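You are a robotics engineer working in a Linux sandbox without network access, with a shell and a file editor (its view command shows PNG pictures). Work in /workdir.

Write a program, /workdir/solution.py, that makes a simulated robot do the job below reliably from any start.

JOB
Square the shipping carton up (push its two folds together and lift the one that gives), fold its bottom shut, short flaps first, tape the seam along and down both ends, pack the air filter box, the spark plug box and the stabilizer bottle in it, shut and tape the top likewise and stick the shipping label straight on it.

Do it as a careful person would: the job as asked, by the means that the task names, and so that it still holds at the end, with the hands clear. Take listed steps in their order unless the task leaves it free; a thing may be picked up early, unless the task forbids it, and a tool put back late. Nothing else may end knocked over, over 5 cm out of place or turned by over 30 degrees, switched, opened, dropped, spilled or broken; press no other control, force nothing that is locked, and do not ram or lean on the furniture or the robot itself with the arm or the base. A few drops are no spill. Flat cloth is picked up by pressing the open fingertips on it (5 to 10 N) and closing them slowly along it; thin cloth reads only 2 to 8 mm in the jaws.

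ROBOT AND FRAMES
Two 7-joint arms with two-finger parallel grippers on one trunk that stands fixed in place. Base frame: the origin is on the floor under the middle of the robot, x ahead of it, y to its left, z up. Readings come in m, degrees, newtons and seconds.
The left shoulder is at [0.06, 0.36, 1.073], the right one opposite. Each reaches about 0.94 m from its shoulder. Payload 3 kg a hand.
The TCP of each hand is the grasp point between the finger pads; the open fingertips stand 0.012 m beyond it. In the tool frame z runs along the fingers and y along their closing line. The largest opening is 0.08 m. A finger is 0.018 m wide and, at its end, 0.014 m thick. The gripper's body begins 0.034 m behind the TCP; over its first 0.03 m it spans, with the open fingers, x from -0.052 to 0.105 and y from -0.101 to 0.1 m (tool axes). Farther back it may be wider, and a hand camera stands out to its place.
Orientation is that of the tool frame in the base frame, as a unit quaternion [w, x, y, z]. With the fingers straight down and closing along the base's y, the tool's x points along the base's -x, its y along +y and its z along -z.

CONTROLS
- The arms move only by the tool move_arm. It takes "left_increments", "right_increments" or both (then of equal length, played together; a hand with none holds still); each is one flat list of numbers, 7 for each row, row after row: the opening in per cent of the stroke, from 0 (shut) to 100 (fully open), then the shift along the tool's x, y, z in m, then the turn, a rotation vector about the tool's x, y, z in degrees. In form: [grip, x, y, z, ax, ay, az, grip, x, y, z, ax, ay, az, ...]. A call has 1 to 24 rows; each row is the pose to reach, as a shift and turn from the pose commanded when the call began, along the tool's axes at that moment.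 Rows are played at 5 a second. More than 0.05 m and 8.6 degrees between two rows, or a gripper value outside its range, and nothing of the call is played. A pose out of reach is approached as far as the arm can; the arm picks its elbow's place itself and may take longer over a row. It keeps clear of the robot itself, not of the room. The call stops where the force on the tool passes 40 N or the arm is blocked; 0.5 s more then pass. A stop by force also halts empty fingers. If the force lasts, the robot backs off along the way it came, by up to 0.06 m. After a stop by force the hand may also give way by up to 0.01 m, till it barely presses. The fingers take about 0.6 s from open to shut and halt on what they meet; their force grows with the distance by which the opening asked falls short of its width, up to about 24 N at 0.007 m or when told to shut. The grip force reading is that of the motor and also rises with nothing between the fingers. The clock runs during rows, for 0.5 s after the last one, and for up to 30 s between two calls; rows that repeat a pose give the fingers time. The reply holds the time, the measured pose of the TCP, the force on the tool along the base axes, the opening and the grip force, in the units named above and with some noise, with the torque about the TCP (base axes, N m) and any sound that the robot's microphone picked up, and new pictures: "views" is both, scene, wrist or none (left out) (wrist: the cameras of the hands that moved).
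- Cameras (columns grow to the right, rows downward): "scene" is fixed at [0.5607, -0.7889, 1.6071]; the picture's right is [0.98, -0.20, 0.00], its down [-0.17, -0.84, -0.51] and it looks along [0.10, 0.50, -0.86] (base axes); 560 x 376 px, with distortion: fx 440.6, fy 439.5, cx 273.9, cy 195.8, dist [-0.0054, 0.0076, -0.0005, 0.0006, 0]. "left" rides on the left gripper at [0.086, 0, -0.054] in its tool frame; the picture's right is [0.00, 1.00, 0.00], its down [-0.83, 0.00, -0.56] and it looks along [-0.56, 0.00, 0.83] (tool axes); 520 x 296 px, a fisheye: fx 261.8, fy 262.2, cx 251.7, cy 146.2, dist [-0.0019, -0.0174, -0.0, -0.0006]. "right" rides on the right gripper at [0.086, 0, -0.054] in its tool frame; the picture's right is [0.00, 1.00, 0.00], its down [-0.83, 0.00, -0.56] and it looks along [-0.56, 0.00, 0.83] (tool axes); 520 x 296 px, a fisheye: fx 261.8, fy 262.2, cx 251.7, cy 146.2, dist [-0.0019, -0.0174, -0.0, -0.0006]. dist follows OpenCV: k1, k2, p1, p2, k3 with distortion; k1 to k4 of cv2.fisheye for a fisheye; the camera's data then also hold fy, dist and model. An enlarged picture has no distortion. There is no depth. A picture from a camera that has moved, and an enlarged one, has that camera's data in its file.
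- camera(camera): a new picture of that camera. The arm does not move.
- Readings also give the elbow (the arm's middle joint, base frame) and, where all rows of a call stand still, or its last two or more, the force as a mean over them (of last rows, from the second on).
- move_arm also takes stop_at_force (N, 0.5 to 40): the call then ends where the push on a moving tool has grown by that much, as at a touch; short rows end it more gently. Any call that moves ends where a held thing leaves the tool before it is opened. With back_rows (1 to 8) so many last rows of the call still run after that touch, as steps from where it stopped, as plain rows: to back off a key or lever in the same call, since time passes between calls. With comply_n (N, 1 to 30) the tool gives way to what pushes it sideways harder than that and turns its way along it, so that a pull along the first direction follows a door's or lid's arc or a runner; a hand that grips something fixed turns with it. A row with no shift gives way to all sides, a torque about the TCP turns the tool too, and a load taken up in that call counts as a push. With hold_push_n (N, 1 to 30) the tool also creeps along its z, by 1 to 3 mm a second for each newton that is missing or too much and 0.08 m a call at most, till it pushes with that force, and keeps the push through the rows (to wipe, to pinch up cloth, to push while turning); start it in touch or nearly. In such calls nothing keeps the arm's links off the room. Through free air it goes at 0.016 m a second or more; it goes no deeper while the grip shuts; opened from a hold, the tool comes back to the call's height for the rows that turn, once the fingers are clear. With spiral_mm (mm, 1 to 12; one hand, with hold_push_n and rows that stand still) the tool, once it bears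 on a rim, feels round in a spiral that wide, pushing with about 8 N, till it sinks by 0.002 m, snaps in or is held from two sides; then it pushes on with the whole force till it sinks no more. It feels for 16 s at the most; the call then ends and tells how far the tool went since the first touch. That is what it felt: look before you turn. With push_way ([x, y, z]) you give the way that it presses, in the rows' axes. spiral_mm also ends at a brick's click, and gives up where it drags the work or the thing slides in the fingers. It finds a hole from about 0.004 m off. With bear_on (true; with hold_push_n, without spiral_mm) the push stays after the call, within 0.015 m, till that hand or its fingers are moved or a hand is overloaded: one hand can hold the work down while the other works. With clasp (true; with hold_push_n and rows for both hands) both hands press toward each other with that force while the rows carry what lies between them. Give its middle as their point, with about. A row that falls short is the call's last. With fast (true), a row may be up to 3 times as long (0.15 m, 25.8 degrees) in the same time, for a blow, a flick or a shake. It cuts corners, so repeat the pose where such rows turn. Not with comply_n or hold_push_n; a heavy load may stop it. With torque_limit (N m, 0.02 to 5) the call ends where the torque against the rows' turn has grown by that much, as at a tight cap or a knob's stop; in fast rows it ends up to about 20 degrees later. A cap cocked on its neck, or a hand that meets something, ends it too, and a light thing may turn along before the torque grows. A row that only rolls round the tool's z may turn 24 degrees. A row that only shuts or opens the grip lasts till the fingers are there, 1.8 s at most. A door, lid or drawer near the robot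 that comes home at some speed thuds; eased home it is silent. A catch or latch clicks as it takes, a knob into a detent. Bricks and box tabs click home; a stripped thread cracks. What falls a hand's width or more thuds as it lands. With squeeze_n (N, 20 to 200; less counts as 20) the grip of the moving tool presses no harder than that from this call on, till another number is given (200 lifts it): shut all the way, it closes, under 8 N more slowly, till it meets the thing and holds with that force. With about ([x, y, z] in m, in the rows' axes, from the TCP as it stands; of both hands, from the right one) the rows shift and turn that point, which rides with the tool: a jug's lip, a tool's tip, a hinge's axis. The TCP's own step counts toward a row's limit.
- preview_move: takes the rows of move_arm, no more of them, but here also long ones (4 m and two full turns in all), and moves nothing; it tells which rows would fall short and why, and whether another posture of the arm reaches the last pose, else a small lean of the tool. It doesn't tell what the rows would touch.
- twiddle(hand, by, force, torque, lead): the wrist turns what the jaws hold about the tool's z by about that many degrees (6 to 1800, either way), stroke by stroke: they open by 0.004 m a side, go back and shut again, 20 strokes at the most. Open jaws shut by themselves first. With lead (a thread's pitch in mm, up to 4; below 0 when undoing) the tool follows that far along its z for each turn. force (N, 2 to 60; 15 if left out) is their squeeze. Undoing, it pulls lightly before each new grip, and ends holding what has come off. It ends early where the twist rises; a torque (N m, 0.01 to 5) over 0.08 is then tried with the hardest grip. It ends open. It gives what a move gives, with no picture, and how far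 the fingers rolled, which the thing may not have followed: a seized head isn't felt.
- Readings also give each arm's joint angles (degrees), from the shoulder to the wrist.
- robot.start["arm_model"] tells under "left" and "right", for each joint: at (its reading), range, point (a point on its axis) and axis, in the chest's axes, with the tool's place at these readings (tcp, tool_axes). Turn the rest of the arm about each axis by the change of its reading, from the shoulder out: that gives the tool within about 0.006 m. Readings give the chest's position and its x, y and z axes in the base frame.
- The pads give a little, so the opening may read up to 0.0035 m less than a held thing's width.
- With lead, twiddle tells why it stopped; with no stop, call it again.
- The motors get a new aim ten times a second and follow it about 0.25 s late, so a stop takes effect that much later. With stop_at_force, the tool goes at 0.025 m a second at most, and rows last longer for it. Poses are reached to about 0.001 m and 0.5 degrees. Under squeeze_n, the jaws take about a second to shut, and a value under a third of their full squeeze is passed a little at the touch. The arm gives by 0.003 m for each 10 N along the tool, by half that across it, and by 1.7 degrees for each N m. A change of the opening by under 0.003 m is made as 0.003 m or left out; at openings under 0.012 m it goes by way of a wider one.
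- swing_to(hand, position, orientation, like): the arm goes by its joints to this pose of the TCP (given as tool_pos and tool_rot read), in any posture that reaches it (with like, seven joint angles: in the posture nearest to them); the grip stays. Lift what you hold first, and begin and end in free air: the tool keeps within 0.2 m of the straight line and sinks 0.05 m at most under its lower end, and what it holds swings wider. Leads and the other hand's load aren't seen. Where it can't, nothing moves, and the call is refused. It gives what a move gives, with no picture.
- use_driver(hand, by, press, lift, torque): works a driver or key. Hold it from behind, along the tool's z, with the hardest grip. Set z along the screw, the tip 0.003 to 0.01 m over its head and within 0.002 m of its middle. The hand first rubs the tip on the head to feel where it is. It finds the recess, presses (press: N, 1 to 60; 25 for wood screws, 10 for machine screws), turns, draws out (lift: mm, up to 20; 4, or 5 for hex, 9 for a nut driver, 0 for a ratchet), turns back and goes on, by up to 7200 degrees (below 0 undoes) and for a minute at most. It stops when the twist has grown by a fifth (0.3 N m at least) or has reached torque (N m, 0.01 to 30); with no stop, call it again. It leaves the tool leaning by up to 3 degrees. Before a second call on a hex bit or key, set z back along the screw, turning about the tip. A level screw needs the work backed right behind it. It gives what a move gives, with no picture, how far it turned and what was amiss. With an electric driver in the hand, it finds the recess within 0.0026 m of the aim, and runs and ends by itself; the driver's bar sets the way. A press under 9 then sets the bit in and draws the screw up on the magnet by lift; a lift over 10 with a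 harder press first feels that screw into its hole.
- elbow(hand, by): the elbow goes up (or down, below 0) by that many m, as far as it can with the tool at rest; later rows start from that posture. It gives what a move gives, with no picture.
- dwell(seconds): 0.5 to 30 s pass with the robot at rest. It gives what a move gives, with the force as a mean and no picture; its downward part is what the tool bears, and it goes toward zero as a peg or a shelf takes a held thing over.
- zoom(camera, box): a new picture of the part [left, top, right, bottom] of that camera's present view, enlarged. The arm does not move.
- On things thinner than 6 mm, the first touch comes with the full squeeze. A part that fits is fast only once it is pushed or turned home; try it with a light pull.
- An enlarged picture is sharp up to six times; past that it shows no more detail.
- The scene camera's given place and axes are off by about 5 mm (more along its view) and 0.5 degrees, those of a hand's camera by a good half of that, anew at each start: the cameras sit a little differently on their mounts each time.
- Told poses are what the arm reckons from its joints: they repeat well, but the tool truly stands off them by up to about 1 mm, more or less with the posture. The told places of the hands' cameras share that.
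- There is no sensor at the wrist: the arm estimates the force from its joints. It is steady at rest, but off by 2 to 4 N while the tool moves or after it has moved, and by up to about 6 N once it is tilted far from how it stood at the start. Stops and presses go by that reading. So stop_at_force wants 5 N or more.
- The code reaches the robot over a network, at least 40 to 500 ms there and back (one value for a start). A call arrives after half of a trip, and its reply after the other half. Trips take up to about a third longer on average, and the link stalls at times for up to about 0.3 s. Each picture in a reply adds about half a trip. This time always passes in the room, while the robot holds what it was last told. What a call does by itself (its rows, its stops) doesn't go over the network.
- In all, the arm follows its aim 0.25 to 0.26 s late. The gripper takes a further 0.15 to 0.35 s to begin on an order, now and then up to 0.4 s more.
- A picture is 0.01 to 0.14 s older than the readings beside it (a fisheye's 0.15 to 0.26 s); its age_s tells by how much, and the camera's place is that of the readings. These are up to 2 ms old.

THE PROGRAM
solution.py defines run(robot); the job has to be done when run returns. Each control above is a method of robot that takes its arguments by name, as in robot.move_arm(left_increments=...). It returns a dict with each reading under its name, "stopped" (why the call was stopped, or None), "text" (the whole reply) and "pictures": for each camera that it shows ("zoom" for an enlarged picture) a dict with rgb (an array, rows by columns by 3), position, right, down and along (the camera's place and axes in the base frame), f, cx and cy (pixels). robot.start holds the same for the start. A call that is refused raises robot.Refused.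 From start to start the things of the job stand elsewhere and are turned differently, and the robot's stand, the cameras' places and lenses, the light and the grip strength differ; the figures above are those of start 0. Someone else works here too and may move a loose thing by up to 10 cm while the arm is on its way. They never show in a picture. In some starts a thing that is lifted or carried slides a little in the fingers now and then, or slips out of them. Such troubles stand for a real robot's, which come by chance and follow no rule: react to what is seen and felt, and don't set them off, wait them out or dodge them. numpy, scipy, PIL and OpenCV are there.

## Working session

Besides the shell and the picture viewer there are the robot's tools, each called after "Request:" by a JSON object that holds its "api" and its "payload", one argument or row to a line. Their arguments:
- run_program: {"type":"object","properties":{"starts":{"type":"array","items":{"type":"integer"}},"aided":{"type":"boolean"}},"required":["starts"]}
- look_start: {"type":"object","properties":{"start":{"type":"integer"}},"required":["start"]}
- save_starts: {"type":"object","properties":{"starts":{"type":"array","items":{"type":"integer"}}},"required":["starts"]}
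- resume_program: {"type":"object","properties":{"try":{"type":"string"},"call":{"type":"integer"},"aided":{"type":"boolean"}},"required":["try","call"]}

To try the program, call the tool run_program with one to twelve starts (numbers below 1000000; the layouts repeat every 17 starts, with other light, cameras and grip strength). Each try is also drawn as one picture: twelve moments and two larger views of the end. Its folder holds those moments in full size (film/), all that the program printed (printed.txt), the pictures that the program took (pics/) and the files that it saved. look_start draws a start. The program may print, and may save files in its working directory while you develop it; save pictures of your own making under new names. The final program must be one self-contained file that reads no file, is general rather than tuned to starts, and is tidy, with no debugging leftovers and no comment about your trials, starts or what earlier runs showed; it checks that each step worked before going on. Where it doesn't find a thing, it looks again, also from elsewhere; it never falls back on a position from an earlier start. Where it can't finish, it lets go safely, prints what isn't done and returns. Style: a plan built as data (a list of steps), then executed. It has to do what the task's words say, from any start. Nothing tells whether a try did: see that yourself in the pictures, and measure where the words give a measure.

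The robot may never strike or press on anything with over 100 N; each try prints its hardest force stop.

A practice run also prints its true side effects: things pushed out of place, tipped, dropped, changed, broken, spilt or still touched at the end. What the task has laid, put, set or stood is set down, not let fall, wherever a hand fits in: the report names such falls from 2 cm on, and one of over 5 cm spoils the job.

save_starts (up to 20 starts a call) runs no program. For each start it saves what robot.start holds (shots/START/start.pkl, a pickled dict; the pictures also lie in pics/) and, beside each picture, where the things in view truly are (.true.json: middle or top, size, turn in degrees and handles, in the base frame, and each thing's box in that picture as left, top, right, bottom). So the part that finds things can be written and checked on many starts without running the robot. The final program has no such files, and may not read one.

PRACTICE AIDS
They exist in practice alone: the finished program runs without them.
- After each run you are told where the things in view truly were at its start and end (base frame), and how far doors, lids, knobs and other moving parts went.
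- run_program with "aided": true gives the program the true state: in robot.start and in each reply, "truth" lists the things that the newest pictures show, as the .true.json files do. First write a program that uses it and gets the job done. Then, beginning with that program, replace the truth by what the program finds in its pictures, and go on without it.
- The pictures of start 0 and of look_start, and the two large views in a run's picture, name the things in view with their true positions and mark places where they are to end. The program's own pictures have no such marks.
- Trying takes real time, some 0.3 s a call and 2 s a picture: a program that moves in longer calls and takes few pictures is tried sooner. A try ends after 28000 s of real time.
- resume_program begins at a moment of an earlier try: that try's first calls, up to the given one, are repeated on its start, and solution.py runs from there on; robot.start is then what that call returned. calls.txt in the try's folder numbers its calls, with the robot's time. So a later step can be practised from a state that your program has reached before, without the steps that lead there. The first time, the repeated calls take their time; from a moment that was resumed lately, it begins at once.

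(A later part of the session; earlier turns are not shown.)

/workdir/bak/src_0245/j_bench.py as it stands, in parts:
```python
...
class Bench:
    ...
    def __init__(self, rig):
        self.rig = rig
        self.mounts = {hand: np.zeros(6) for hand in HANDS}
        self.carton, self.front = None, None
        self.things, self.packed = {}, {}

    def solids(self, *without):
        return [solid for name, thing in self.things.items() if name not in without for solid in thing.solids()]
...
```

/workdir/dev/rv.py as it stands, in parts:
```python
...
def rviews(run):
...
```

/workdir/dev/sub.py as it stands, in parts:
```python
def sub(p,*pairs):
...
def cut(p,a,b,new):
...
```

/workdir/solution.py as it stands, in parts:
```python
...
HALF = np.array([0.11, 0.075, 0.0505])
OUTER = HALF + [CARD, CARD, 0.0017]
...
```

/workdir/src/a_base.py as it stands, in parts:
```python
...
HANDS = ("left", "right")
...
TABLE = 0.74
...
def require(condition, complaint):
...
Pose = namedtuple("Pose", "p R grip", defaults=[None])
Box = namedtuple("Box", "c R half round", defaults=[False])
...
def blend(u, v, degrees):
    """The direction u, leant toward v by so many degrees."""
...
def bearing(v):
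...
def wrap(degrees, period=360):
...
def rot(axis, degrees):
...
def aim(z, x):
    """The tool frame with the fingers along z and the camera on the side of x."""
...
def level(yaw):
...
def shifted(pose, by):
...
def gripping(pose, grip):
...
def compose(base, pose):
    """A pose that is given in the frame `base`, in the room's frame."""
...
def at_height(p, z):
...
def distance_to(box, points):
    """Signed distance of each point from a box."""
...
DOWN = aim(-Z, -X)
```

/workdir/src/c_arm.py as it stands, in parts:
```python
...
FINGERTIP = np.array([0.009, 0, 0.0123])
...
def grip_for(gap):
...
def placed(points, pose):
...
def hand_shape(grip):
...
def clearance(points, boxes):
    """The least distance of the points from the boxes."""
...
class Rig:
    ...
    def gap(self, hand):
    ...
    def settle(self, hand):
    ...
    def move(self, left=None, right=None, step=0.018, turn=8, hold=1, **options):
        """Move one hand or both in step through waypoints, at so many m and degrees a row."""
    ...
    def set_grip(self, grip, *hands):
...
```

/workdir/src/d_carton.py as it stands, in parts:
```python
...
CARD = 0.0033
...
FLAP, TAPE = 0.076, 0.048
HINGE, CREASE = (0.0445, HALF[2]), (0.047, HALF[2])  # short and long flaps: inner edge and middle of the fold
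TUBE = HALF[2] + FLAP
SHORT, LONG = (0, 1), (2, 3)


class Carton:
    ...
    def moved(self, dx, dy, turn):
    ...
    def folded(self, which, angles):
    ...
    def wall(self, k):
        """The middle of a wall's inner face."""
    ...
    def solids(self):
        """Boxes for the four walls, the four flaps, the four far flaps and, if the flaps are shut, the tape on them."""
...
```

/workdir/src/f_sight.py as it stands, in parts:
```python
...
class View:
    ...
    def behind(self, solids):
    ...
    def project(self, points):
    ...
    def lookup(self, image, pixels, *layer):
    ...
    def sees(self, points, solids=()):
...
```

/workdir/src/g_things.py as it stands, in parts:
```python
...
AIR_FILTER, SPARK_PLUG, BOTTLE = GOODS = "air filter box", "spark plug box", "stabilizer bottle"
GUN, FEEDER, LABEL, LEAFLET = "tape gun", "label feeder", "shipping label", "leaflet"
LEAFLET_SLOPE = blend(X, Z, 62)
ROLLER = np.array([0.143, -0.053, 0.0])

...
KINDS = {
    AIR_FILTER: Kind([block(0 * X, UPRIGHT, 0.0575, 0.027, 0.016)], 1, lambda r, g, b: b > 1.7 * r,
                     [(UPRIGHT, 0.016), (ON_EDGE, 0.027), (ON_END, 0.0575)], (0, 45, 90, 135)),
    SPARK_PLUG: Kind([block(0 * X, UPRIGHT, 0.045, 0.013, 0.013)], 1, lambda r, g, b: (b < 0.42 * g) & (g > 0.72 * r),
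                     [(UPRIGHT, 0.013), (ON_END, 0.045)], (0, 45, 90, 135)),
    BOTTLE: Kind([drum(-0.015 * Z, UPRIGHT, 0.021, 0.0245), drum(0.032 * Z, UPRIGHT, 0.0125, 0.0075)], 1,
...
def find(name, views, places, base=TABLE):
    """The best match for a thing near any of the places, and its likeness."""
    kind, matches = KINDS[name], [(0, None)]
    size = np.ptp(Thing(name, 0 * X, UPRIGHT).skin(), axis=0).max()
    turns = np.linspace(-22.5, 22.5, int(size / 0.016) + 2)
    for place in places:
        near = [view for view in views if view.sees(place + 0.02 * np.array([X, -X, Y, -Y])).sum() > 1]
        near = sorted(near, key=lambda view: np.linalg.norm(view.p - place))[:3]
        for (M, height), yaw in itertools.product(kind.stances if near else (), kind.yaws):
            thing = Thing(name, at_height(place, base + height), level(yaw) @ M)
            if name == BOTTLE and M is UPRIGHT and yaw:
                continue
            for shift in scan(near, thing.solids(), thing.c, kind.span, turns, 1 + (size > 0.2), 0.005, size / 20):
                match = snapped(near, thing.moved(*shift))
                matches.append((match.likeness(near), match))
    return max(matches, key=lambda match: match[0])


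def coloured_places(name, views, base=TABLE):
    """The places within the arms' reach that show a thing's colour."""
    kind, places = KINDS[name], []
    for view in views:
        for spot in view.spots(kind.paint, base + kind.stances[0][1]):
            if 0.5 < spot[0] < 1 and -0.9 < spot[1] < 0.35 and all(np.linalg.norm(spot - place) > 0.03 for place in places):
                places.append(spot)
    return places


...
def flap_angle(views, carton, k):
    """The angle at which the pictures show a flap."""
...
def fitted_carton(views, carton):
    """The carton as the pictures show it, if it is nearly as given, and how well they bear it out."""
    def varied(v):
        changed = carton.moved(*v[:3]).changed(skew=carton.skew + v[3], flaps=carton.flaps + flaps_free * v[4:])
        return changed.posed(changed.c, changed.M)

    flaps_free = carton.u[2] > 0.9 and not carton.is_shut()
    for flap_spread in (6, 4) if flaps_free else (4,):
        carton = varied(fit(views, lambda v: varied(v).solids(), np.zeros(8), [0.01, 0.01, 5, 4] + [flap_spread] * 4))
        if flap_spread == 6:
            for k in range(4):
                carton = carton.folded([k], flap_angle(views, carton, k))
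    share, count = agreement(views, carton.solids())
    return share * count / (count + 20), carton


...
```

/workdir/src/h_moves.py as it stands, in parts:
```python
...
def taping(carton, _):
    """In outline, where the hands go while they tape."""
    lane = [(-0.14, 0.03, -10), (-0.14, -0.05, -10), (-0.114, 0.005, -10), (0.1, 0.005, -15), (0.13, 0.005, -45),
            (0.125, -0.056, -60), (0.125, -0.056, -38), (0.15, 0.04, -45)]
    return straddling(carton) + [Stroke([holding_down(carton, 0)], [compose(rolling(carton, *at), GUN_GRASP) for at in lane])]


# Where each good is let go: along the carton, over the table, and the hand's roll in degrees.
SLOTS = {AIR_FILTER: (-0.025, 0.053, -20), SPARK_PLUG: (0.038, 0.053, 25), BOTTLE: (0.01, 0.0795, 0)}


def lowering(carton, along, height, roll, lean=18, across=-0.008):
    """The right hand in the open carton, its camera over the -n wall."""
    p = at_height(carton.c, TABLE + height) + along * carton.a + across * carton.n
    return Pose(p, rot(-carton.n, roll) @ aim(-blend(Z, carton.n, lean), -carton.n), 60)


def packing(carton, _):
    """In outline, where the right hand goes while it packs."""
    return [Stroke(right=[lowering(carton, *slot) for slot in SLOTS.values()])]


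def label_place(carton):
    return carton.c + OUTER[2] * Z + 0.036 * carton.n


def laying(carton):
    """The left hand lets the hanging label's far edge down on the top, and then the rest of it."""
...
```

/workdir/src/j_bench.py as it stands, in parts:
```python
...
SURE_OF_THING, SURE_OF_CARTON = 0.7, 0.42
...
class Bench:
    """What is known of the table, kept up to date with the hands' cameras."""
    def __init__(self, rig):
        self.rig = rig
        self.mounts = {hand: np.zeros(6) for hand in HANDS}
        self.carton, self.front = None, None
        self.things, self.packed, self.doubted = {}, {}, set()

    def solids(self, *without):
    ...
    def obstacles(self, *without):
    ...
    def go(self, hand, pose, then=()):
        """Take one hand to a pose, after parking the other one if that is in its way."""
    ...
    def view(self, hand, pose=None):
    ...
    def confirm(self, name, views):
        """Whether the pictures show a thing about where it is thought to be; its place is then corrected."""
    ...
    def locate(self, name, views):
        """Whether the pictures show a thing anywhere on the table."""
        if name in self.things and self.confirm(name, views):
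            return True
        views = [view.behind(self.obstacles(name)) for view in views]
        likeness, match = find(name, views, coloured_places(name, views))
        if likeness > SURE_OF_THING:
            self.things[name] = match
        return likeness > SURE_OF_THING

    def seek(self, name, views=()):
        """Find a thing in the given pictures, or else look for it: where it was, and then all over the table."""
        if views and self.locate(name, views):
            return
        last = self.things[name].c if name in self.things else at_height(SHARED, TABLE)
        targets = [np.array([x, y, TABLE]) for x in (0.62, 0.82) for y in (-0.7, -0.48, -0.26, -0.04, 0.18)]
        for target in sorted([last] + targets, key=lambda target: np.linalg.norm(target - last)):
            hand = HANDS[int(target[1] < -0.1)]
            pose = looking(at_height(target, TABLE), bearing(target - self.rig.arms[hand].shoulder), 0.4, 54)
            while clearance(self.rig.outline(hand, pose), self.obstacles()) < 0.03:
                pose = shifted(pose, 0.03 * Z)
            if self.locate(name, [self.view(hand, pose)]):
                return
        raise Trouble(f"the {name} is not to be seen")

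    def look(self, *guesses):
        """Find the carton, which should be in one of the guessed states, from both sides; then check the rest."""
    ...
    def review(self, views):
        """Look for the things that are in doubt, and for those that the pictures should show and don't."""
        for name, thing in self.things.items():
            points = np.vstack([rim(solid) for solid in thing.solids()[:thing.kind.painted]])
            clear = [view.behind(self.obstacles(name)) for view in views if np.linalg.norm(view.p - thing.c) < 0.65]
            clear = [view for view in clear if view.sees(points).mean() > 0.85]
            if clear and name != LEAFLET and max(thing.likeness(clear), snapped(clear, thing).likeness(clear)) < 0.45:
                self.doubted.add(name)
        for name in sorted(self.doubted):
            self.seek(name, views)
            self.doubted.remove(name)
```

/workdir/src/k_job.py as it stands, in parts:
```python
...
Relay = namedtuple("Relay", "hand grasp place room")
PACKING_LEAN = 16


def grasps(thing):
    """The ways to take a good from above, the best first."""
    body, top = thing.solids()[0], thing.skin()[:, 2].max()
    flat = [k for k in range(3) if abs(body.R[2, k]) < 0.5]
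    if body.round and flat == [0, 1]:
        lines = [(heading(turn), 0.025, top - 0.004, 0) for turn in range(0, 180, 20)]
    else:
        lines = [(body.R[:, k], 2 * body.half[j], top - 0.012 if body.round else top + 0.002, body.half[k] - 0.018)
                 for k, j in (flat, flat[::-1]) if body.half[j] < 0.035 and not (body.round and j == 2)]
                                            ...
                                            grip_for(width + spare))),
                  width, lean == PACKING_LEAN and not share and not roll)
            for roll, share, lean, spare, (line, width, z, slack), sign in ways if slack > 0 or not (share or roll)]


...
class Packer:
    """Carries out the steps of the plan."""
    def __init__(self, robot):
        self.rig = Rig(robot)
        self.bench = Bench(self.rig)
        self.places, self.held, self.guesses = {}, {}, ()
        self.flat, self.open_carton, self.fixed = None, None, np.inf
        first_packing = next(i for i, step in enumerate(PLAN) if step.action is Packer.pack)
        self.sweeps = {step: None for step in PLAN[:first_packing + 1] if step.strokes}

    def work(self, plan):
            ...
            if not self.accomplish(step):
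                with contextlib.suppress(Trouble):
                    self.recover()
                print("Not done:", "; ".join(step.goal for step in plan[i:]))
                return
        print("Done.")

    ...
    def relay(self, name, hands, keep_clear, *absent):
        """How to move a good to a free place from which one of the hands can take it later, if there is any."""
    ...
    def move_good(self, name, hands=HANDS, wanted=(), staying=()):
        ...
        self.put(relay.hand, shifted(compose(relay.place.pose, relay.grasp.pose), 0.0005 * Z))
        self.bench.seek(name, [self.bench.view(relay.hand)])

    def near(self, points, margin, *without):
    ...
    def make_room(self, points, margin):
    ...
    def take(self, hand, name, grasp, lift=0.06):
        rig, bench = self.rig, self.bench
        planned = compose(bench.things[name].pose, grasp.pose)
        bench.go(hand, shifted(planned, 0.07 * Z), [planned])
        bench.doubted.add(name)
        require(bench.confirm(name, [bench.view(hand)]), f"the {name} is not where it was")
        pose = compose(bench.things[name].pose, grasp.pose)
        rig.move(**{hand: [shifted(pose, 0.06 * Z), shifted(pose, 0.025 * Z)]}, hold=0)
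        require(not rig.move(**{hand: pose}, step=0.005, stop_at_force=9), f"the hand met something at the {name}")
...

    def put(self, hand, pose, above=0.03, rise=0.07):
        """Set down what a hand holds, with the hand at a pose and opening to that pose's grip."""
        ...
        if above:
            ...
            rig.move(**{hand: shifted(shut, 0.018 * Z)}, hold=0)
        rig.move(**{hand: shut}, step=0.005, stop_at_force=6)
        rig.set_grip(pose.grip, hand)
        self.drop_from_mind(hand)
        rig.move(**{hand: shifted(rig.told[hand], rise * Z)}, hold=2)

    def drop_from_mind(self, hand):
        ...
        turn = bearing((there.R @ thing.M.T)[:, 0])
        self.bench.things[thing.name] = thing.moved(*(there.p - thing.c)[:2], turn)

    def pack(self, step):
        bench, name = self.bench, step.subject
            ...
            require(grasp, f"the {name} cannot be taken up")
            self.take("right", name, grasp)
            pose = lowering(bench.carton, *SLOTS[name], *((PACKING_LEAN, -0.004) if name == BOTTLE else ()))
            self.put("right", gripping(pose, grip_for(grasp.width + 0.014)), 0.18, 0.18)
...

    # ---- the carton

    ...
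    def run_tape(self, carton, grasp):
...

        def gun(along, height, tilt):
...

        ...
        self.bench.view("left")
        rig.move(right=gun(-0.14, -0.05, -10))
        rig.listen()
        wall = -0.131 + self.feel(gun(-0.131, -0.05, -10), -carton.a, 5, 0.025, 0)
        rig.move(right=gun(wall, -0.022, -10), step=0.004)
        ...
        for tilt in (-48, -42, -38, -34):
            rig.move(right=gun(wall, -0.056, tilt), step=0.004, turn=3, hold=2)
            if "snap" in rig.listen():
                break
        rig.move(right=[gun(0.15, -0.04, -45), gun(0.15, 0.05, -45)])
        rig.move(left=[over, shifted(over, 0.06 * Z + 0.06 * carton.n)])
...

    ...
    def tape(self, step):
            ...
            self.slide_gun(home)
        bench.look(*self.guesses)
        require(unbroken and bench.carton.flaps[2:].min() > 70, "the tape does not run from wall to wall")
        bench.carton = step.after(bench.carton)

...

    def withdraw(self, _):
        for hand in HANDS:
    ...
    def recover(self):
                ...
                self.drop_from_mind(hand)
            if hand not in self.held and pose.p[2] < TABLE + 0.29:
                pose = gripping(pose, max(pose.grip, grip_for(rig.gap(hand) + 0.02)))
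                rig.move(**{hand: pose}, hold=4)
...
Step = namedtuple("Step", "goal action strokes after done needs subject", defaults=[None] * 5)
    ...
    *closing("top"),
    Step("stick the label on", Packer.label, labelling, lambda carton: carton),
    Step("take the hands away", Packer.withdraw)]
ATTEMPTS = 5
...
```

```bash
cd /workdir; python3 dev/rv.py 073; grep -n "== 1[4-7]" runs/073_start14/log.txt; python3 dev/rv.py 073 1 $(python3 - <<'E'
E
) >/dev/null 2>&1; sed -n '/== 14/,/== 17/p' runs/073_start14/log.txt | cut -c1-200; cat dev/per.py | head -50
```

```text
[(125, 'r'), (133, 'l'), (172, 'l'), (173, 'r'), (186, 'l'), (187, 'r'), (198, 'l'), (199, 'r'), (208, 'l'), (209, 'r'), (221, 'l'), (222, 'r'), (231, 'l'), (232, 'r'), (236, 'r'), (247, 'r'), (249, 'r'), (259, 'r'), (262, 'l'), (272, 'l'), (273, 'r'), (275, 'l'), (285, 'l'), (289, 'r'), (299, 'r'), (310, 'l'), (311, 'r'), (323, 'l'), (324, 'r'), (336, 'l'), (337, 'r'), (349, 'l'), (350, 'r'), (361, 'l'), (362, 'r'), (364, 'r'), (372, 'l'), (411, 'l'), (412, 'r'), (415, 'l'), (416, 'r'), (418, 'r'), (426, 'l'), (468, 'l'), (469, 'r'), (472, 'l'), (473, 'r'), (475, 'r'), (483, 'l'), (521, 'l'), (522, 'r'), (525, 'l'), (526, 'r'), (528, 'r'), (537, 'l'), (575, 'l'), (576, 'r'), (579, 'l'), (580, 'r'), (583, 'r'), (591, 'l'), (630, 'l'), (631, 'r'), (633, 'l'), (636, 'l'), (640, 'l'), (643, 'r'), (649, 'l'), (650, 'r'), (652, 'l'), (654, 'l'), (656, 'l'), (662, 'l'), (663, 'r'), (666, 'l'), (667, 'r'), (670, 'l'), (671, 'r'), (674, 'l'), (675, 'r'), (678, 'l'), (679, 'r'), (682, 'l'), (683, 'r')]
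28:[232 573s] == 14 pack the air filter box  cpu15
32:[247 608s] == 15 pack the spark plug box  cpu16
36:[259 635s] == 16 pack the stabilizer bottle  cpu17
52:[299 720s] == 17 raise the long top flaps  cpu22
[232 573s] == 14 pack the air filter box  cpu15
[232 573s]    take right air filter box
[236 585s]    confirm True 0.96 moved[-0.8  1.7  0. ] air filter box c[0.6102 0.1752 0.756 ] yaw56 ERR[0.2 0.2 0. ] tyaw56.0 tilt0
[240 592s]    taken gap 49.8
[247 608s] == 15 pack the spark plug box  cpu16
[247 608s]    take right spark plug box
[249 614s]    confirm True 1.02 moved[0.7 0.1 0. ] spark plug box c[0.737  0.0751 0.753 ] yaw20 ERR[-2.  -1.9  0. ] tyaw20.0 tilt0
[253 621s]    taken gap 24.8
[259 635s] == 16 pack the stabilizer bottle  cpu17
[259 635s]    take left stabilizer bottle
[262 643s]    confirm True 1.20 moved[-0.  0.  0.] stabilizer bottle c[0.8347 0.1503 0.7795] yaw-14 ERR[ 0.7 -0.7  0.5] tyaw73.0 tilt0
[265 648s]    STOP stopped in row 2 (left hand): the force on the tool passed its limit at 40 N (the readings are from after the stop); the commanded pose is now the measured one [array([-0., -0.,  2.
[265 648s]    TROUBLE the left arm stopped short (stopped in row 2 (left hand): the force on the tool passed its limit at 40 N (the readings are from after the stop); the commanded pose is now the mea
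[265 648s]    recover
[273 664s]    confirm True 1.26 moved[ 0.7 -0.9  0. ] stabilizer bottle c[0.8354 0.1494 0.7795] yaw-14 ERR[ 1.4 -0.6  0.5] tyaw73.0 tilt0
[273 664s]    sought stabilizer bottle c[0.8354 0.1494 0.7795] yaw-14 ERR[ 1.4 -0.6  0.5] tyaw73.0 tilt0
[273 664s]    look [0.76] 0.76 1 c[ 0.6583 -0.2125  0.7922] a[1. 0. 0.] yaw0.2 u[0. 0. 1.] skew91 fl[-44. -44. -48. -48.] ERR[ 0.3 -1.   0.2] max1.2 tyaw0.0 tilt90 bbf=90 btf=-48 bw=91 fbf=90 ftf=-47 
[273 664s]    take left stabilizer bottle
[275 671s]    confirm True 1.17 moved[-0.5  0.7  0. ] stabilizer bottle c[0.8349 0.1501 0.7795] yaw-13 ERR[0.9 0.1 0.5] tyaw73.0 tilt0
[279 678s]    taken gap 25.2
[285 687s]    confirm True 1.11 moved[ 0.6 -0.8  0. ] stabilizer bottle c[0.6866 0.0742 0.7795] yaw-14 ERR[ 0.6 -0.8  0.5] tyaw73.0 tilt0
[285 687s]    take right stabilizer bottle
[289 700s]    confirm True 1.15 moved[0.5 0.6 0. ] stabilizer bottle c[0.6871 0.0748 0.7795] yaw-14 ERR[ 1.1 -0.2  0.5] tyaw73.0 tilt0
[293 707s]    taken gap 25.2
[299 720s] == 17 raise the long top flaps  cpu22
import sys; sys.path.insert(0,'/workdir/dev')
exec(open('/workdir/dev/off.py').read())
from recs import recs,sheet
def tr(t):
    if not t: return {}
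    return {x['name'].replace('shipping carton ',''):x for x in (t['things'] if isinstance(t,dict) else t)}
def survey_views(run):
    M={h:np.zeros(6) for h in HANDS}; V=[]; T={}
    for r in recs(run):
        if r['tag']=='pic':
            p,R,g=r['told'][r['hand']]; v=View(r['pic'],Pose(p,R,grip_for(r['gap'])),M[r['hand']]); v.hand=r['hand']; V.append(v); T.update(tr(r['truth']))
    return V,M,T
def draw(v,solids,k=1,mask=False,spacing=0.004):
    im=np.clip(v.rgb*(210/np.percentile(v.rgb,97)),0,255).astype(np.uint8)
    if mask: im[~v.usable]//=2
    if k!=1: im=cv2.resize(im,None,fx=k,fy=k,interpolation=cv2.INTER_CUBIC)
    if solids:
        P=v.outline(solids,spacing)[2]
        for u,w in (v.project(P)+.5)*k-.5: cv2.circle(im,(int(round(u)),int(round(w))),0 if k<2 else 1,(0,255,255),-1)
    return im
def calibrated(run):
    V,M,T=survey_views(run); t=T['shipping carton']; K=lying(np.array(t['centre'])+0.075*heading(t['yaw']),t['yaw'],2)
    def model(q):
        M['left'][:]=q[3:9]; M['right'][:]=q[9:]; return K.moved(*q[:3]).solids()
    q=fit(V,model,[0]*15,[.02,.02,5]+([.003]*3+[.0055]*3)*2,reaches=(9,7,5,3,2,2),noise=4); model(q)
    return V,T,K.moved(*q[:3])
```

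```bash
cd /workdir; python3 dev/rv.py 073 1 247 259 299 411 412 372 636 640 643
```

```text
(no output)
```

View /workdir/v/a.png

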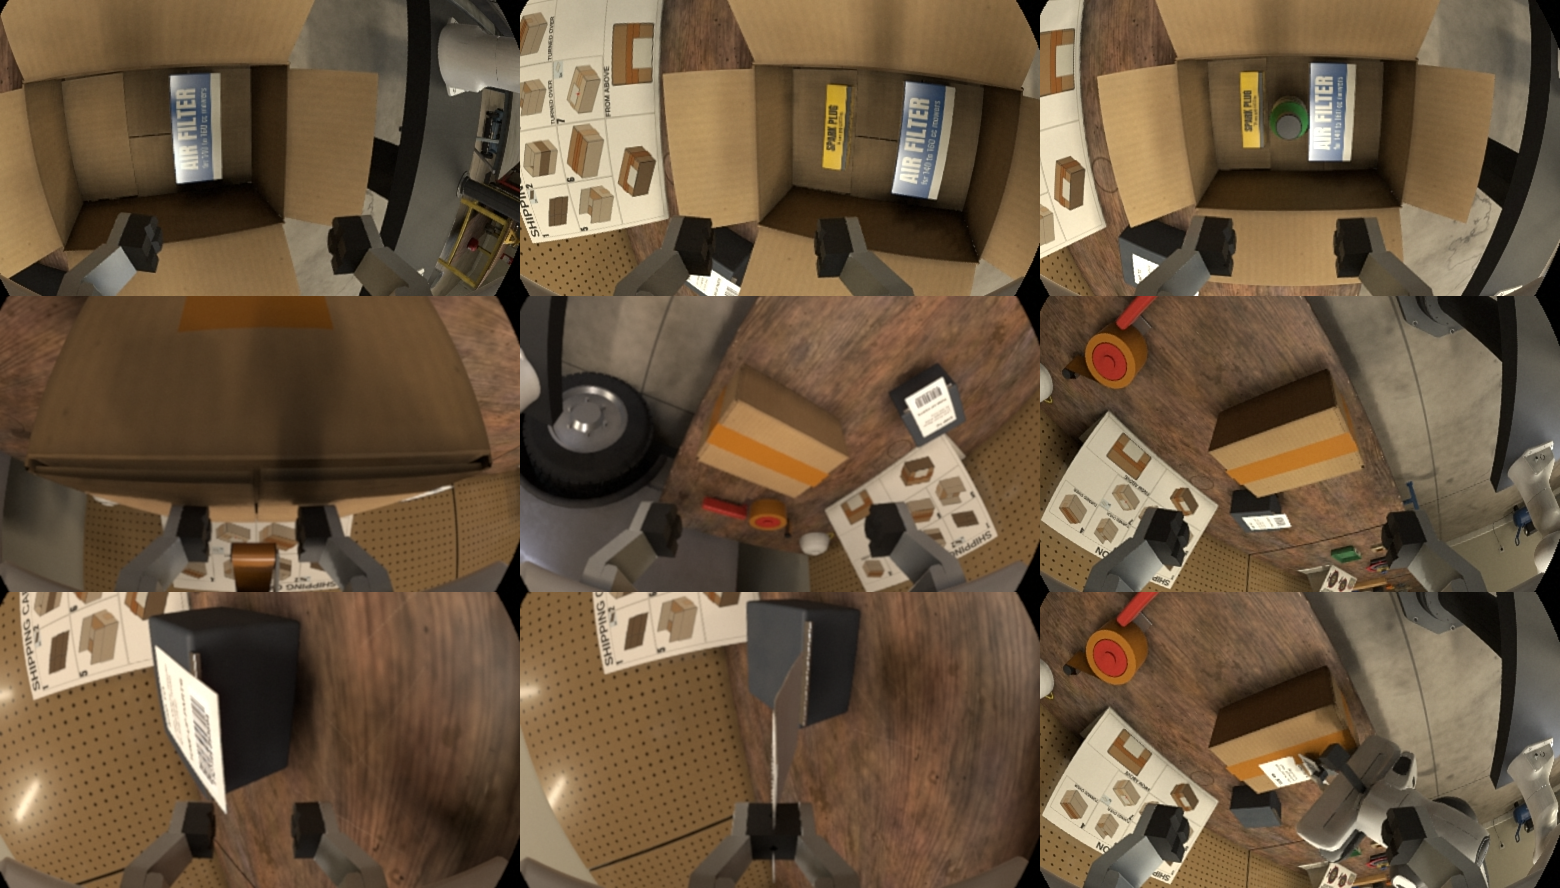

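```bash
cd /workdir; sed -n '/^63[3-9] /p;/^64[0-9] /p' runs/073_start14/trace.txt | cut -c1-150; cat > /tmp/e.py <<'E'
exec(open('/workdir/dev/evl.py').read())
V={v.n:v for v in rviews('073')}
FLOOR=TABLE+0.0066
for n,name in ((247,AIR_FILTER),(259,SPARK_PLUG),(299,BOTTLE),(299,AIR_FILTER),(299,SPARK_PLUG),(247,SPARK_PLUG),(259,BOTTLE)):
    v=V[n]; K=v.K; vs=[v.behind(K.solids())]
    P=[p for p in coloured_places(name,vs,FLOOR) if distance_to(Box(K.c,K.M,HALF),p)<0]
    l,m=find(name,vs,P,FLOOR)
    print(n,name,len(P),round(l,2),m and ((m.c-K.c)@K.M).round(4),m and bearing(m.M[:,0]), (m.c-v.T[name]['centre']).round(4) if m else '')
for a,b in ((411,412),(649,650),(361,362)):
    K=V[b+3].K if b+3 in V else V[b].K
    if a==649: K=V[666].K
    for v in (V[a],V[b]):
        out=[]
        for ac in (0,0.012,-0.012,0.05,-0.05):
            P=np.array([K.c+OUTER[2]*Z+s*K.a+ac*K.n for s in np.linspace(-.1,.1,11)]); c=v.lookup(cv2.GaussianBlur(v.rgb,(0,0),.8),v.project(P)); out.append((c[:,2]/c[:,0]).round(2))
        print(v.n,*out,sep='\n  ')
K=V[666].K
l,m=find(LABEL,[V[649],V[650]],[label_place(K)],K.c[2]+OUTER[2]); print(l,(m.c-K.c)@K.M,bearing(m.M[:,0])-K.yaw,m.c-V[650].T['shipping label']['centre'],V[650].T['shipping label'])
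E
python3 /tmp/e.py
```

```text
633 1473.4 came | l [0.7263 0.0894 1.0123] F[ 0 -1  2] g80.0 | r [ 0.5412 -0.4091  1.0909] F[2 1 1] g80.0
634 1478.6 move | l [0.7493 0.075  0.9105] F[2 2 1] g31.6 | r [ 0.5411 -0.4091  1.0909] F[1 1 1] g80.0
635 1483.2 move | l [0.7693 0.0641 0.8242] F[ 3  1 -2] g31.6 | r [ 0.5412 -0.409   1.0909] F[1 1 1] g80.0
636 1483.2 came | l [0.7693 0.0641 0.8242] F[ 3  1 -2] g31.6 | r [ 0.5412 -0.409   1.0909] F[1 1 1] g80.0
637 1485.8 move | l [0.8168 0.0485 0.8241] F[2 0 0] g31.6 | r [ 0.5412 -0.409   1.0909] F[1 1 1] g80.0
638 1487.7 move | l [0.8176 0.0481 0.833 ] F[-1  3 14] g0.4 | r [ 0.5411 -0.4092  1.0911] F[2 1 1] g80.0
639 1492.7 move | l [0.722  0.0794 0.924 ] F[ 3  1 -2] g0.3 | r [ 0.5416 -0.4091  1.0908] F[1 2 1] g80.0
640 1492.7 came | l [0.722  0.0794 0.924 ] F[ 3  1 -2] g0.3 | r [ 0.5416 -0.4091  1.0908] F[1 2 1] g80.0
641 1495.9 move | l [ 0.646  -0.1539  0.9446] F[ 2  1 -2] g0.3 | r [ 0.5414 -0.4092  1.0911] F[1 1 2] g80.0
642 1501.3 move | l [ 0.6262 -0.1522  0.8706] F[2 2 8] g0.3 | r [ 0.5412 -0.4091  1.0913] F[0 1 1] g80.0
643 1501.3 came | l [ 0.6262 -0.1522  0.8706] F[2 2 8] g0.3 | r [ 0.5412 -0.4091  1.0913] F[0 1 1] g80.0
644 1503.3 move | l [ 0.6288 -0.1523  0.8686] F[3 1 0] g8.7 | r [ 0.5414 -0.4092  1.0911] F[0 1 1] g80.0
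645 1505.7 move | l [ 0.5908 -0.1486  0.8824] F[1 1 0] g8.7 | r [ 0.5414 -0.4092  1.0911] F[0 1 2] g80.0
646 1509.8 move | l [ 0.564  -0.0565  0.9938] F[2 1 0] g80.0 | r [ 0.5415 -0.4093  1.091 ] F[2 0 2] g80.0
647 1513.7 move | l [0.5408 0.0252 1.0901] F[-1  1  0] g80.0 | r [ 0.5414 -0.4092  1.0911] F[2 2 2] g80.0
648 1515.3 move | l [0.5408 0.0252 1.0901] F[-1  1  0] g80.0 | r [ 0.5414 -0.4092  1.0911] F[2 2 2] g80.0
649 1515.3 came | l [0.5408 0.0252 1.0901] F[-1  1  0] g80.0 | r [ 0.5414 -0.4092  1.0911] F[2 2 2] g80.0
247 air filter box 2 0.83 [-0.041 -0.01  -0.03 ] 90.36203916237919 [-0.002 -0.    -0.   ]
259 spark plug box 1 0.61 [ 0.061 -0.054 -0.001] 0.0 [ 0.009 -0.043  0.032]
299 stabilizer bottle 1 1.07 [ 0.009 -0.006 -0.006] -4.825535975400723 [-0.001 -0.001  0.003]
299 air filter box 1 0.72 [-0.041 -0.025 -0.03 ] 90.1397147272142 [-0.001 -0.016 -0.   ]
299 spark plug box 2 0.65 [ 0.053 -0.012 -0.033] 90.10295479809187 [ 0. -0. -0.]
247 spark plug box 0 0 None None 
259 stabilizer bottle 0 0 None None 
411
  [0.22 0.22 0.22 0.22 0.22 0.22 0.21 0.21 0.21 0.22 0.22]
  [0.22 0.21 0.21 0.21 0.21 0.21 0.21 0.21 0.22 0.22 0.22]
  [0.22 0.22 0.22 0.22 0.22 0.22 0.23 0.23 0.22 0.23 0.23]
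  [0.6  0.59 0.59 0.59 0.59 0.6  0.59 0.59 0.59 0.59 0.61]
  [0.6  0.58 0.59 0.58 0.58 0.59 0.59 0.58 0.58 0.58 0.59]
412
  [0.28 0.28 0.27 0.26 0.26 0.26 0.26 0.26 0.25 0.26 0.26]
  [0.27 0.27 0.26 0.26 0.25 0.25 0.25 0.25 0.26 0.25 0.25]
  [0.28 0.27 0.26 0.26 0.25 0.24 0.25 0.25 0.25 0.25 0.25]
  [0.6  0.59 0.59 0.6  0.6  0.59 0.59 0.59 0.59 0.6  0.6 ]
  [0.6  0.58 0.59 0.59 0.58 0.59 0.58 0.59 0.58 0.59 0.58]
649
  [0.21 0.22 0.32 0.88 0.76 0.87 0.91 0.79 0.34 0.21 0.22]
  [0.21 0.22 0.39 1.07 1.07 1.07 1.04 1.06 0.55 0.21 0.21]
  [0.22 0.21 0.21 0.22 0.22 0.22 0.22 0.22 0.22 0.23 0.22]
  [0.58 0.57 0.62 0.99 1.06 1.07 0.98 1.09 0.77 0.58 0.59]
  [0.59 0.57 0.57 0.57 0.57 0.57 0.57 0.57 0.57 0.57 0.58]
650
  [0.31 0.3  0.31 1.06 0.92 1.03 0.98 1.07 0.37 0.26 0.27]
  [0.29 0.3  0.34 1.13 1.15 1.14 1.1  1.14 0.51 0.27 0.25]
  [0.31 0.3  0.3  0.27 0.27 0.26 0.26 0.25 0.25 0.25 0.26]
  [0.62 0.61 0.62 1.06 1.11 1.15 1.08 1.16 0.84 0.61 0.63]
  [0.63 0.61 0.61 0.6  0.61 0.61 0.6  0.61 0.61 0.61 0.61]
361
  [0.58 0.58 0.58 0.58 0.58 0.59 0.58 0.58 0.58 0.58 0.58]
  [0.58 0.58 0.58 0.58 0.58 0.58 0.58 0.58 0.58 0.58 0.58]
  [0.59 0.59 0.58 0.58 0.59 0.59 0.59 0.59 0.58 0.59 0.58]
  [0.61 0.58 0.57 0.58 0.58 0.58 0.58 0.58 0.59 0.58 0.58]
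  [0.52 0.52 0.52 0.5  0.36 0.33 0.32 0.44 0.47 0.45 0.48]
362
  [0.58 0.56 0.55 0.55 0.56 0.56 0.56 0.56 0.56 0.56 0.56]
  [0.57 0.56 0.55 0.55 0.55 0.56 0.56 0.56 0.56 0.56 0.56]
  [0.58 0.57 0.55 0.56 0.55 0.56 0.56 0.57 0.55 0.57 0.56]
  [0.53 0.31 0.24 0.24 0.14 0.1  0.16 0.1  0.06 0.09 0.48]
  [0.57 0.55 0.54 0.56 0.55 0.56 0.57 0.56 0.55 0.56 0.55]
1.897981752651801 [0.001 0.037 0.052] -0.20212090631869728 [-0.    -0.001 -0.001] {'name': 'shipping label', 'centre': [0.635, -0.142, 0.845], 'size': [0.076, 0.114, 0.0], 'yaw': -85.0, 'tilt': 0, 'foot_top_z': [0.844, 0.845]}
```

```bash
cd /workdir; cp -r src bak/src_0350; cat > /tmp/e.py <<'E'
exec(open('/workdir/dev/sub.py').read())
sub('src/d_carton.py','TUBE = HALF[2] + FLAP\n','TUBE = HALF[2] + FLAP\nFLOOR = TABLE + 2 * CARD\n')
sub('src/g_things.py',
'''            for k in range(4):
                carton = carton.folded([k], flap_angle(views, carton, k))
''','''            for k in LONG + SHORT:
                if k in LONG or carton.flaps[2:].min() < 25:
                    carton = carton.folded([k], flap_angle(views, carton, k))
''',
'''    """The best match for a thing near any of the places, and its likeness."""
    kind, matches = KINDS[name], [(0, None)]
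''','''    """The best match for a thing near any of the places, and its likeness; off the table, only in its usual stance."""
    kind, matches = KINDS[name], [(0, None)]
    stances = kind.stances if base == TABLE else kind.stances[:1]
''','kind.stances if near else ()','stances if near else ()')
open('/workdir/src/g_things.py','a').write('''

def is_taped(views, carton):
    """Whether the pictures show the tape's colour all along the seam: less blue in it than in the card beside it."""
    def blueness(view, across):
        line = [carton.c + OUTER[2] * Z + along * carton.a + across * carton.n for along in np.linspace(-0.1, 0.1, 21)]
        r, _, b = view.lookup(cv2.GaussianBlur(view.rgb, (0, 0), 0.8), view.project(np.array(line))).T
        return b / (r + 1)

    return np.any([np.maximum(blueness(view, -0.01), blueness(view, 0.01))
                   < 0.75 * np.median([blueness(view, -0.05), blueness(view, 0.05)]) for view in views], 0).mean() > 0.9
''')
sub('src/h_moves.py',
'(-0.14, -0.05, -10)','(-0.14, -0.042, -10)','(0.125, -0.056, -60), (0.125, -0.056, -38)','(0.125, -0.046, -60), (0.125, -0.046, -38)',
'''# Where each good is let go: along the carton, over the table, and the hand's roll in degrees.
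SLOTS = {AIR_FILTER: (-0.025, 0.053, -20), SPARK_PLUG: (0.038, 0.053, 25), BOTTLE: (0.01, 0.0795, 0)}


def lowering(carton, along, height, roll, lean=18, across=-0.008):
    """The right hand in the open carton, its camera over the -n wall."""
    p = at_height(carton.c, TABLE + height) + along * carton.a + across * carton.n
    return Pose(p, rot(-carton.n, roll) @ aim(-blend(Z, carton.n, lean), -carton.n), 60)
''','''# Where the hand lets each good go: along and across the carton, how much higher than it took the good
# from the table, and its roll and lean in degrees.
Slot = namedtuple("Slot", "along across up roll lean")
PACKING_LEAN = 16
SLOTS = {AIR_FILTER: Slot(-0.025, -0.008, 0.019, -20, 18), SPARK_PLUG: Slot(0.038, -0.008, 0.025, 25, 18),
         BOTTLE: Slot(0.013, -0.004, 0.0045, 0, PACKING_LEAN)}


def lowering(carton, slot, taken_at):
    """The right hand in the open carton, its camera over the -n wall."""
    p = at_height(carton.c, taken_at + slot.up) + slot.along * carton.a + slot.across * carton.n
    return Pose(p, rot(-carton.n, slot.roll) @ aim(-blend(Z, carton.n, slot.lean), -carton.n), 60)
''','[lowering(carton, *slot) for slot in SLOTS.values()]',
'[lowering(carton, slot, TABLE + 2 * KINDS[name].stances[0][1]) for name, slot in SLOTS.items()]')
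sub('src/j_bench.py',
'''self.things, self.packed, self.doubted = {}, {}, set()
''','''self.things, self.packed = {}, {}
        self.doubted, self.unwatched = set(), {LEAFLET}
''',
'''        """Whether the pictures show a thing anywhere on the table."""
        if name in self.things and self.confirm(name, views):
            return True
        views = [view.behind(self.obstacles(name)) for view in views]
        likeness, match = find(name, views, coloured_places(name, views))
        if likeness > SURE_OF_THING:
            self.things[name] = match
        return likeness > SURE_OF_THING
''','''        """Whether the pictures show a thing in the open carton or anywhere on the table."""
        if self.is_inside(name, views) or (name in self.things and self.confirm(name, views)):
            return True
        views = [view.behind(self.obstacles(name)) for view in views]
        likeness, match = find(name, views, coloured_places(name, views))
        found = likeness > SURE_OF_THING and match.c[0] < FARTHEST
        if found:
            self.things[name] = match
        return found

    def is_inside(self, name, views):
        """Whether the pictures show a good in the open carton; it then counts as packed."""
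        carton = self.carton
        if name not in GOODS or carton.far_flaps.min() < 90 or carton.u[2] < 0.9 or carton.flaps.max() > 0:
            return False
        views = [view.behind(carton.solids()) for view in views]
        places = [place for place in coloured_places(name, views, FLOOR)
                  if distance_to(Box(carton.c, carton.M, HALF), place) < 0 and any(view.sees(place[None]) for view in views)]
        match = find(name, views, places, FLOOR)[1]
        if match:
            self.packed[name] = match
            self.things.pop(name, None)
        return bool(match)
''',
'''            if self.locate(name, [self.view(hand, pose)]):
                return
''','''            with contextlib.suppress(Trouble):
                if self.locate(name, [self.view(hand, pose)]):
                    return
''',
'if clear and name != LEAFLET and max','if clear and name not in self.unwatched and max')
sub('src/g_things.py','0.5 < spot[0] < 1 and','0.5 < spot[0] < FARTHEST and','ROLLER = np','FARTHEST = 0.97  # beyond this x stands the leaflet, with pictures of the things on it\nROLLER = np')
sub('src/k_job.py','PACKING_LEAN = 16\n','','0.025, top - 0.004, 0)','0.025, top, 0)',
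'width, lean == PACKING_LEAN and not share and not roll)','width, lean == PACKING_LEAN and not share and not roll and top < TABLE + 0.085)',
'''        rig.move(**{hand: shut}, step=0.005, stop_at_force=6)
''','''        rig.move(**{hand: shut}, step=0.005, stop_at_force=6)
        require(rig.told[hand].p[2] < pose.p[2] + 0.012, "something is in the way")
''',
'''        self.bench.things[thing.name] = thing.moved(*(there.p - thing.c)[:2], turn)
''','''        self.bench.things[thing.name] = thing.moved(*(there.p - thing.c)[:2], turn)
        self.bench.doubted.add(thing.name)
''',
'''        self.bench.seek(name, [self.bench.view(relay.hand)])
''','''        self.bench.review([self.bench.view(relay.hand)])
''',
'gun(-0.14, -0.05, -10)','gun(-0.14, -0.042, -10)','gun(-0.131, -0.05, -10)','gun(-0.131, -0.042, -10)','-0.056, -60','-0.046, -60','-0.056, tilt','-0.046, tilt',
'gun(0.15, -0.04, -45)','gun(0.15, -0.032, -45)')
cut('src/k_job.py','''            self.take("right", name, grasp)
            pose = lowering''','    # ---- the carton','''            taken_at = compose(bench.things[name].pose, grasp.pose).p[2]
            self.take("right", name, grasp)
            pose = lowering(bench.carton, self.slot(name), taken_at)
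            self.put("right", gripping(pose, grip_for(grasp.width + 0.014)), 0.18, 0.18)
            bench.review([bench.view("right")])
        require(name in bench.packed, f"the {name} is not in the carton")

    def slot(self, name):
        """Where to let a good go; the bottle needs the floor and goes where it is farthest from the boxes."""
        carton, slot = self.bench.carton, SLOTS[name]
        boxes = [solid for good in self.bench.packed.values() for solid in good.solids()]
        alongs = np.arange(-0.019, 0.0195, 0.002) if name == BOTTLE else [slot.along]
        return slot._replace(along=max(alongs, key=lambda along: clearance(
            at_height(carton.c + along * carton.a, FLOOR + 0.01), boxes) - 0.1 * abs(along - slot.along)))

''')
cut('src/k_job.py','''        bench.look(*self.guesses)
        require(unbroken''','    def withdraw','''        views = bench.look(self.guesses[0])
        taped, self.passes = is_taped(views, bench.carton), self.passes + 1
        if not taped:
            bench.carton = bench.carton.folded(LONG, 45)
        require(taped and (unbroken or self.passes > 2), "the tape does not run from wall to wall")
        bench.carton, self.passes = step.after(bench.carton), 0

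    # ---- the label

    def peel_label(self):
        """Pinch the label's free end with the left hand and draw it off the feeder."""
        rig, bench = self.rig, self.bench
        bench.unwatched.discard(FEEDER)
        bench.seek(FEEDER)
        feeder = bench.things[FEEDER]
        ahead = feeder.M[:, 0]
        pinch = Pose(feeder.c - 0.049 * ahead + 0.009 * Z, aim(blend(ahead, -Z, 32), -feeder.M[:, 1]), 40)
        self.make_room(np.vstack([placed(hand_shape(40), shifted(pinch, -back * ahead)) for back in (0, 0.05)]), 0.006)
        bench.go("left", shifted(pinch, -0.05 * ahead), [pinch])
        require(not rig.move(left=pinch, step=0.005, stop_at_force=9), "the hand met something at the feeder")
        rig.set_grip(0, "left")
        bench.unwatched.add(FEEDER)
        rig.move(left=[shifted(rig.told["left"], up * Z - back * ahead) for up, back in ((0.05, 0.025), (0.1, 0.1))], step=0.007)

    def lay_label(self, _):
        rig, bench = self.rig, self.bench
        if FEEDER in bench.unwatched and not len(rig.load["left"]) and self.laid_label():
            return
        if not len(rig.load["left"]):
            self.peel_label()
            rig.load["left"] = HANGING_LABEL
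        carton = bench.carton
        path = laying(carton)
        bench.go("left", path[0], path)
        rig.move(left=path, step=0.005, turn=3, hold=4)
        rig.load["left"] = np.zeros((0, 3))
        loose = gripping(shifted(path[-1], 0.003 * blend(Z, carton.a, 46)), 10)
        rig.move(left=loose, hold=5)
        rig.move(left=shifted(loose, -0.04 * blend(carton.a, -Z, 20)), step=0.005)
        require(self.laid_label(), "the label is not on the carton")

    def laid_label(self):
        """The label on the carton's top, if it is seen there."""
        views = self.bench.look(self.bench.carton)
        carton = self.bench.carton
        places = [label_place(carton) + along * carton.a - across * carton.n for along in (0, -0.05, 0.05) for across in (0, 0.05)]
        likeness, self.label = find(LABEL, views, places, carton.c[2] + OUTER[2])
        return likeness > SURE_OF_THING

    def press_label(self, _):
        """Press the label down bit by bit with both fingertips, and see that it lies straight."""
        rig, label = self.rig, self.label
        R = level(wrap(bearing(label.M[:, 0]), 180)) @ DOWN
        press = [Pose(label.c + along * R[:, 0] + (FINGERTIP[2] + up) * Z, R, 40)
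                 for along in 0.017 * np.array([0, 1, 2, 3, -1, -2, -3]) for up in (0.007, -0.004, -0.004, -0.004, 0.007)]
        self.bench.go("right", shifted(press[0], 0.01 * Z), press)
        rig.move(right=press, step=0.006)
        require(self.laid_label() and abs(wrap(bearing(self.label.M[:, 0]) - self.bench.carton.yaw, 180)) < 8,
                "the label does not lie straight")

''')
sub('src/k_job.py','''        self.flat, self.open_carton, self.fixed = None, None, np.inf
''','''        self.flat, self.open_carton, self.label, self.fixed, self.passes = None, None, None, np.inf, 0
''',
'''    Step("stick the label on", Packer.label, labelling, lambda carton: carton),
''','''    Step("lay the label on the top", Packer.lay_label, labelling, lambda carton: carton),
    Step("press the label down", Packer.press_label),
''',
'''        rig, bench = self.rig, self.bench
        for hand in HANDS:
            rig.settle(hand)
''','''        rig, bench = self.rig, self.bench
        if rig.load["left"] is HANGING_LABEL and rig.gap("left") > 0.0001:
            rig.settle("left")
            return
        for hand in HANDS:
            rig.settle(hand)
''',
'''            if hand not in self.held and pose.p[2] < TABLE + 0.29:
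''','''            if hand not in self.held:
                rig.load[hand] = np.zeros((0, 3))
            if hand not in self.held and pose.p[2] < TABLE + 0.29:
''')
sub('src/h_moves.py','def label_place(carton):','HANGING_LABEL = np.array([[-0.04, 0, 0.11], [0.04, 0, 0.11]])  # its far corners, seen from the hand\n\n\ndef label_place(carton):')
E
python3 /tmp/e.py; python3 mk.py
cat > /tmp/e.py <<'E'
exec(open('/workdir/dev/evl.py').read())
V={v.n:v for v in rviews('073')}
print(is_taped([V[411],V[412]],V[415].K), is_taped([V[172],V[173]],V[172].K), is_taped([V[361],V[362]],V[364].K))
B=Bench(G)
for n,name in ((247,AIR_FILTER),(259,SPARK_PLUG),(299,BOTTLE),(299,AIR_FILTER),(299,SPARK_PLUG),(247,SPARK_PLUG),(259,BOTTLE),(272,BOTTLE),(273,BOTTLE),(272,AIR_FILTER),(273,SPARK_PLUG)):
    v=V[n]; B.carton=K=v.K; B.packed={}
    r=B.is_inside(name,[v]); print(n,name,r,r and ((B.packed[name].c-K.c)@K.M).round(4))
E
python3 /tmp/e.py
```

```text
2134 lines
True True False
247 air filter box True [-0.041 -0.01  -0.03 ]
259 spark plug box True [ 0.054 -0.03  -0.033]
299 stabilizer bottle True [ 0.009 -0.006 -0.006]
299 air filter box True [-0.041 -0.025 -0.03 ]
299 spark plug box True [ 0.053 -0.012 -0.033]
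247 spark plug box False False
259 stabilizer bottle False False
272 stabilizer bottle False False
273 stabilizer bottle False False
272 air filter box True [-0.039 -0.031 -0.03 ]
273 spark plug box True [ 0.076  0.001 -0.033]
```

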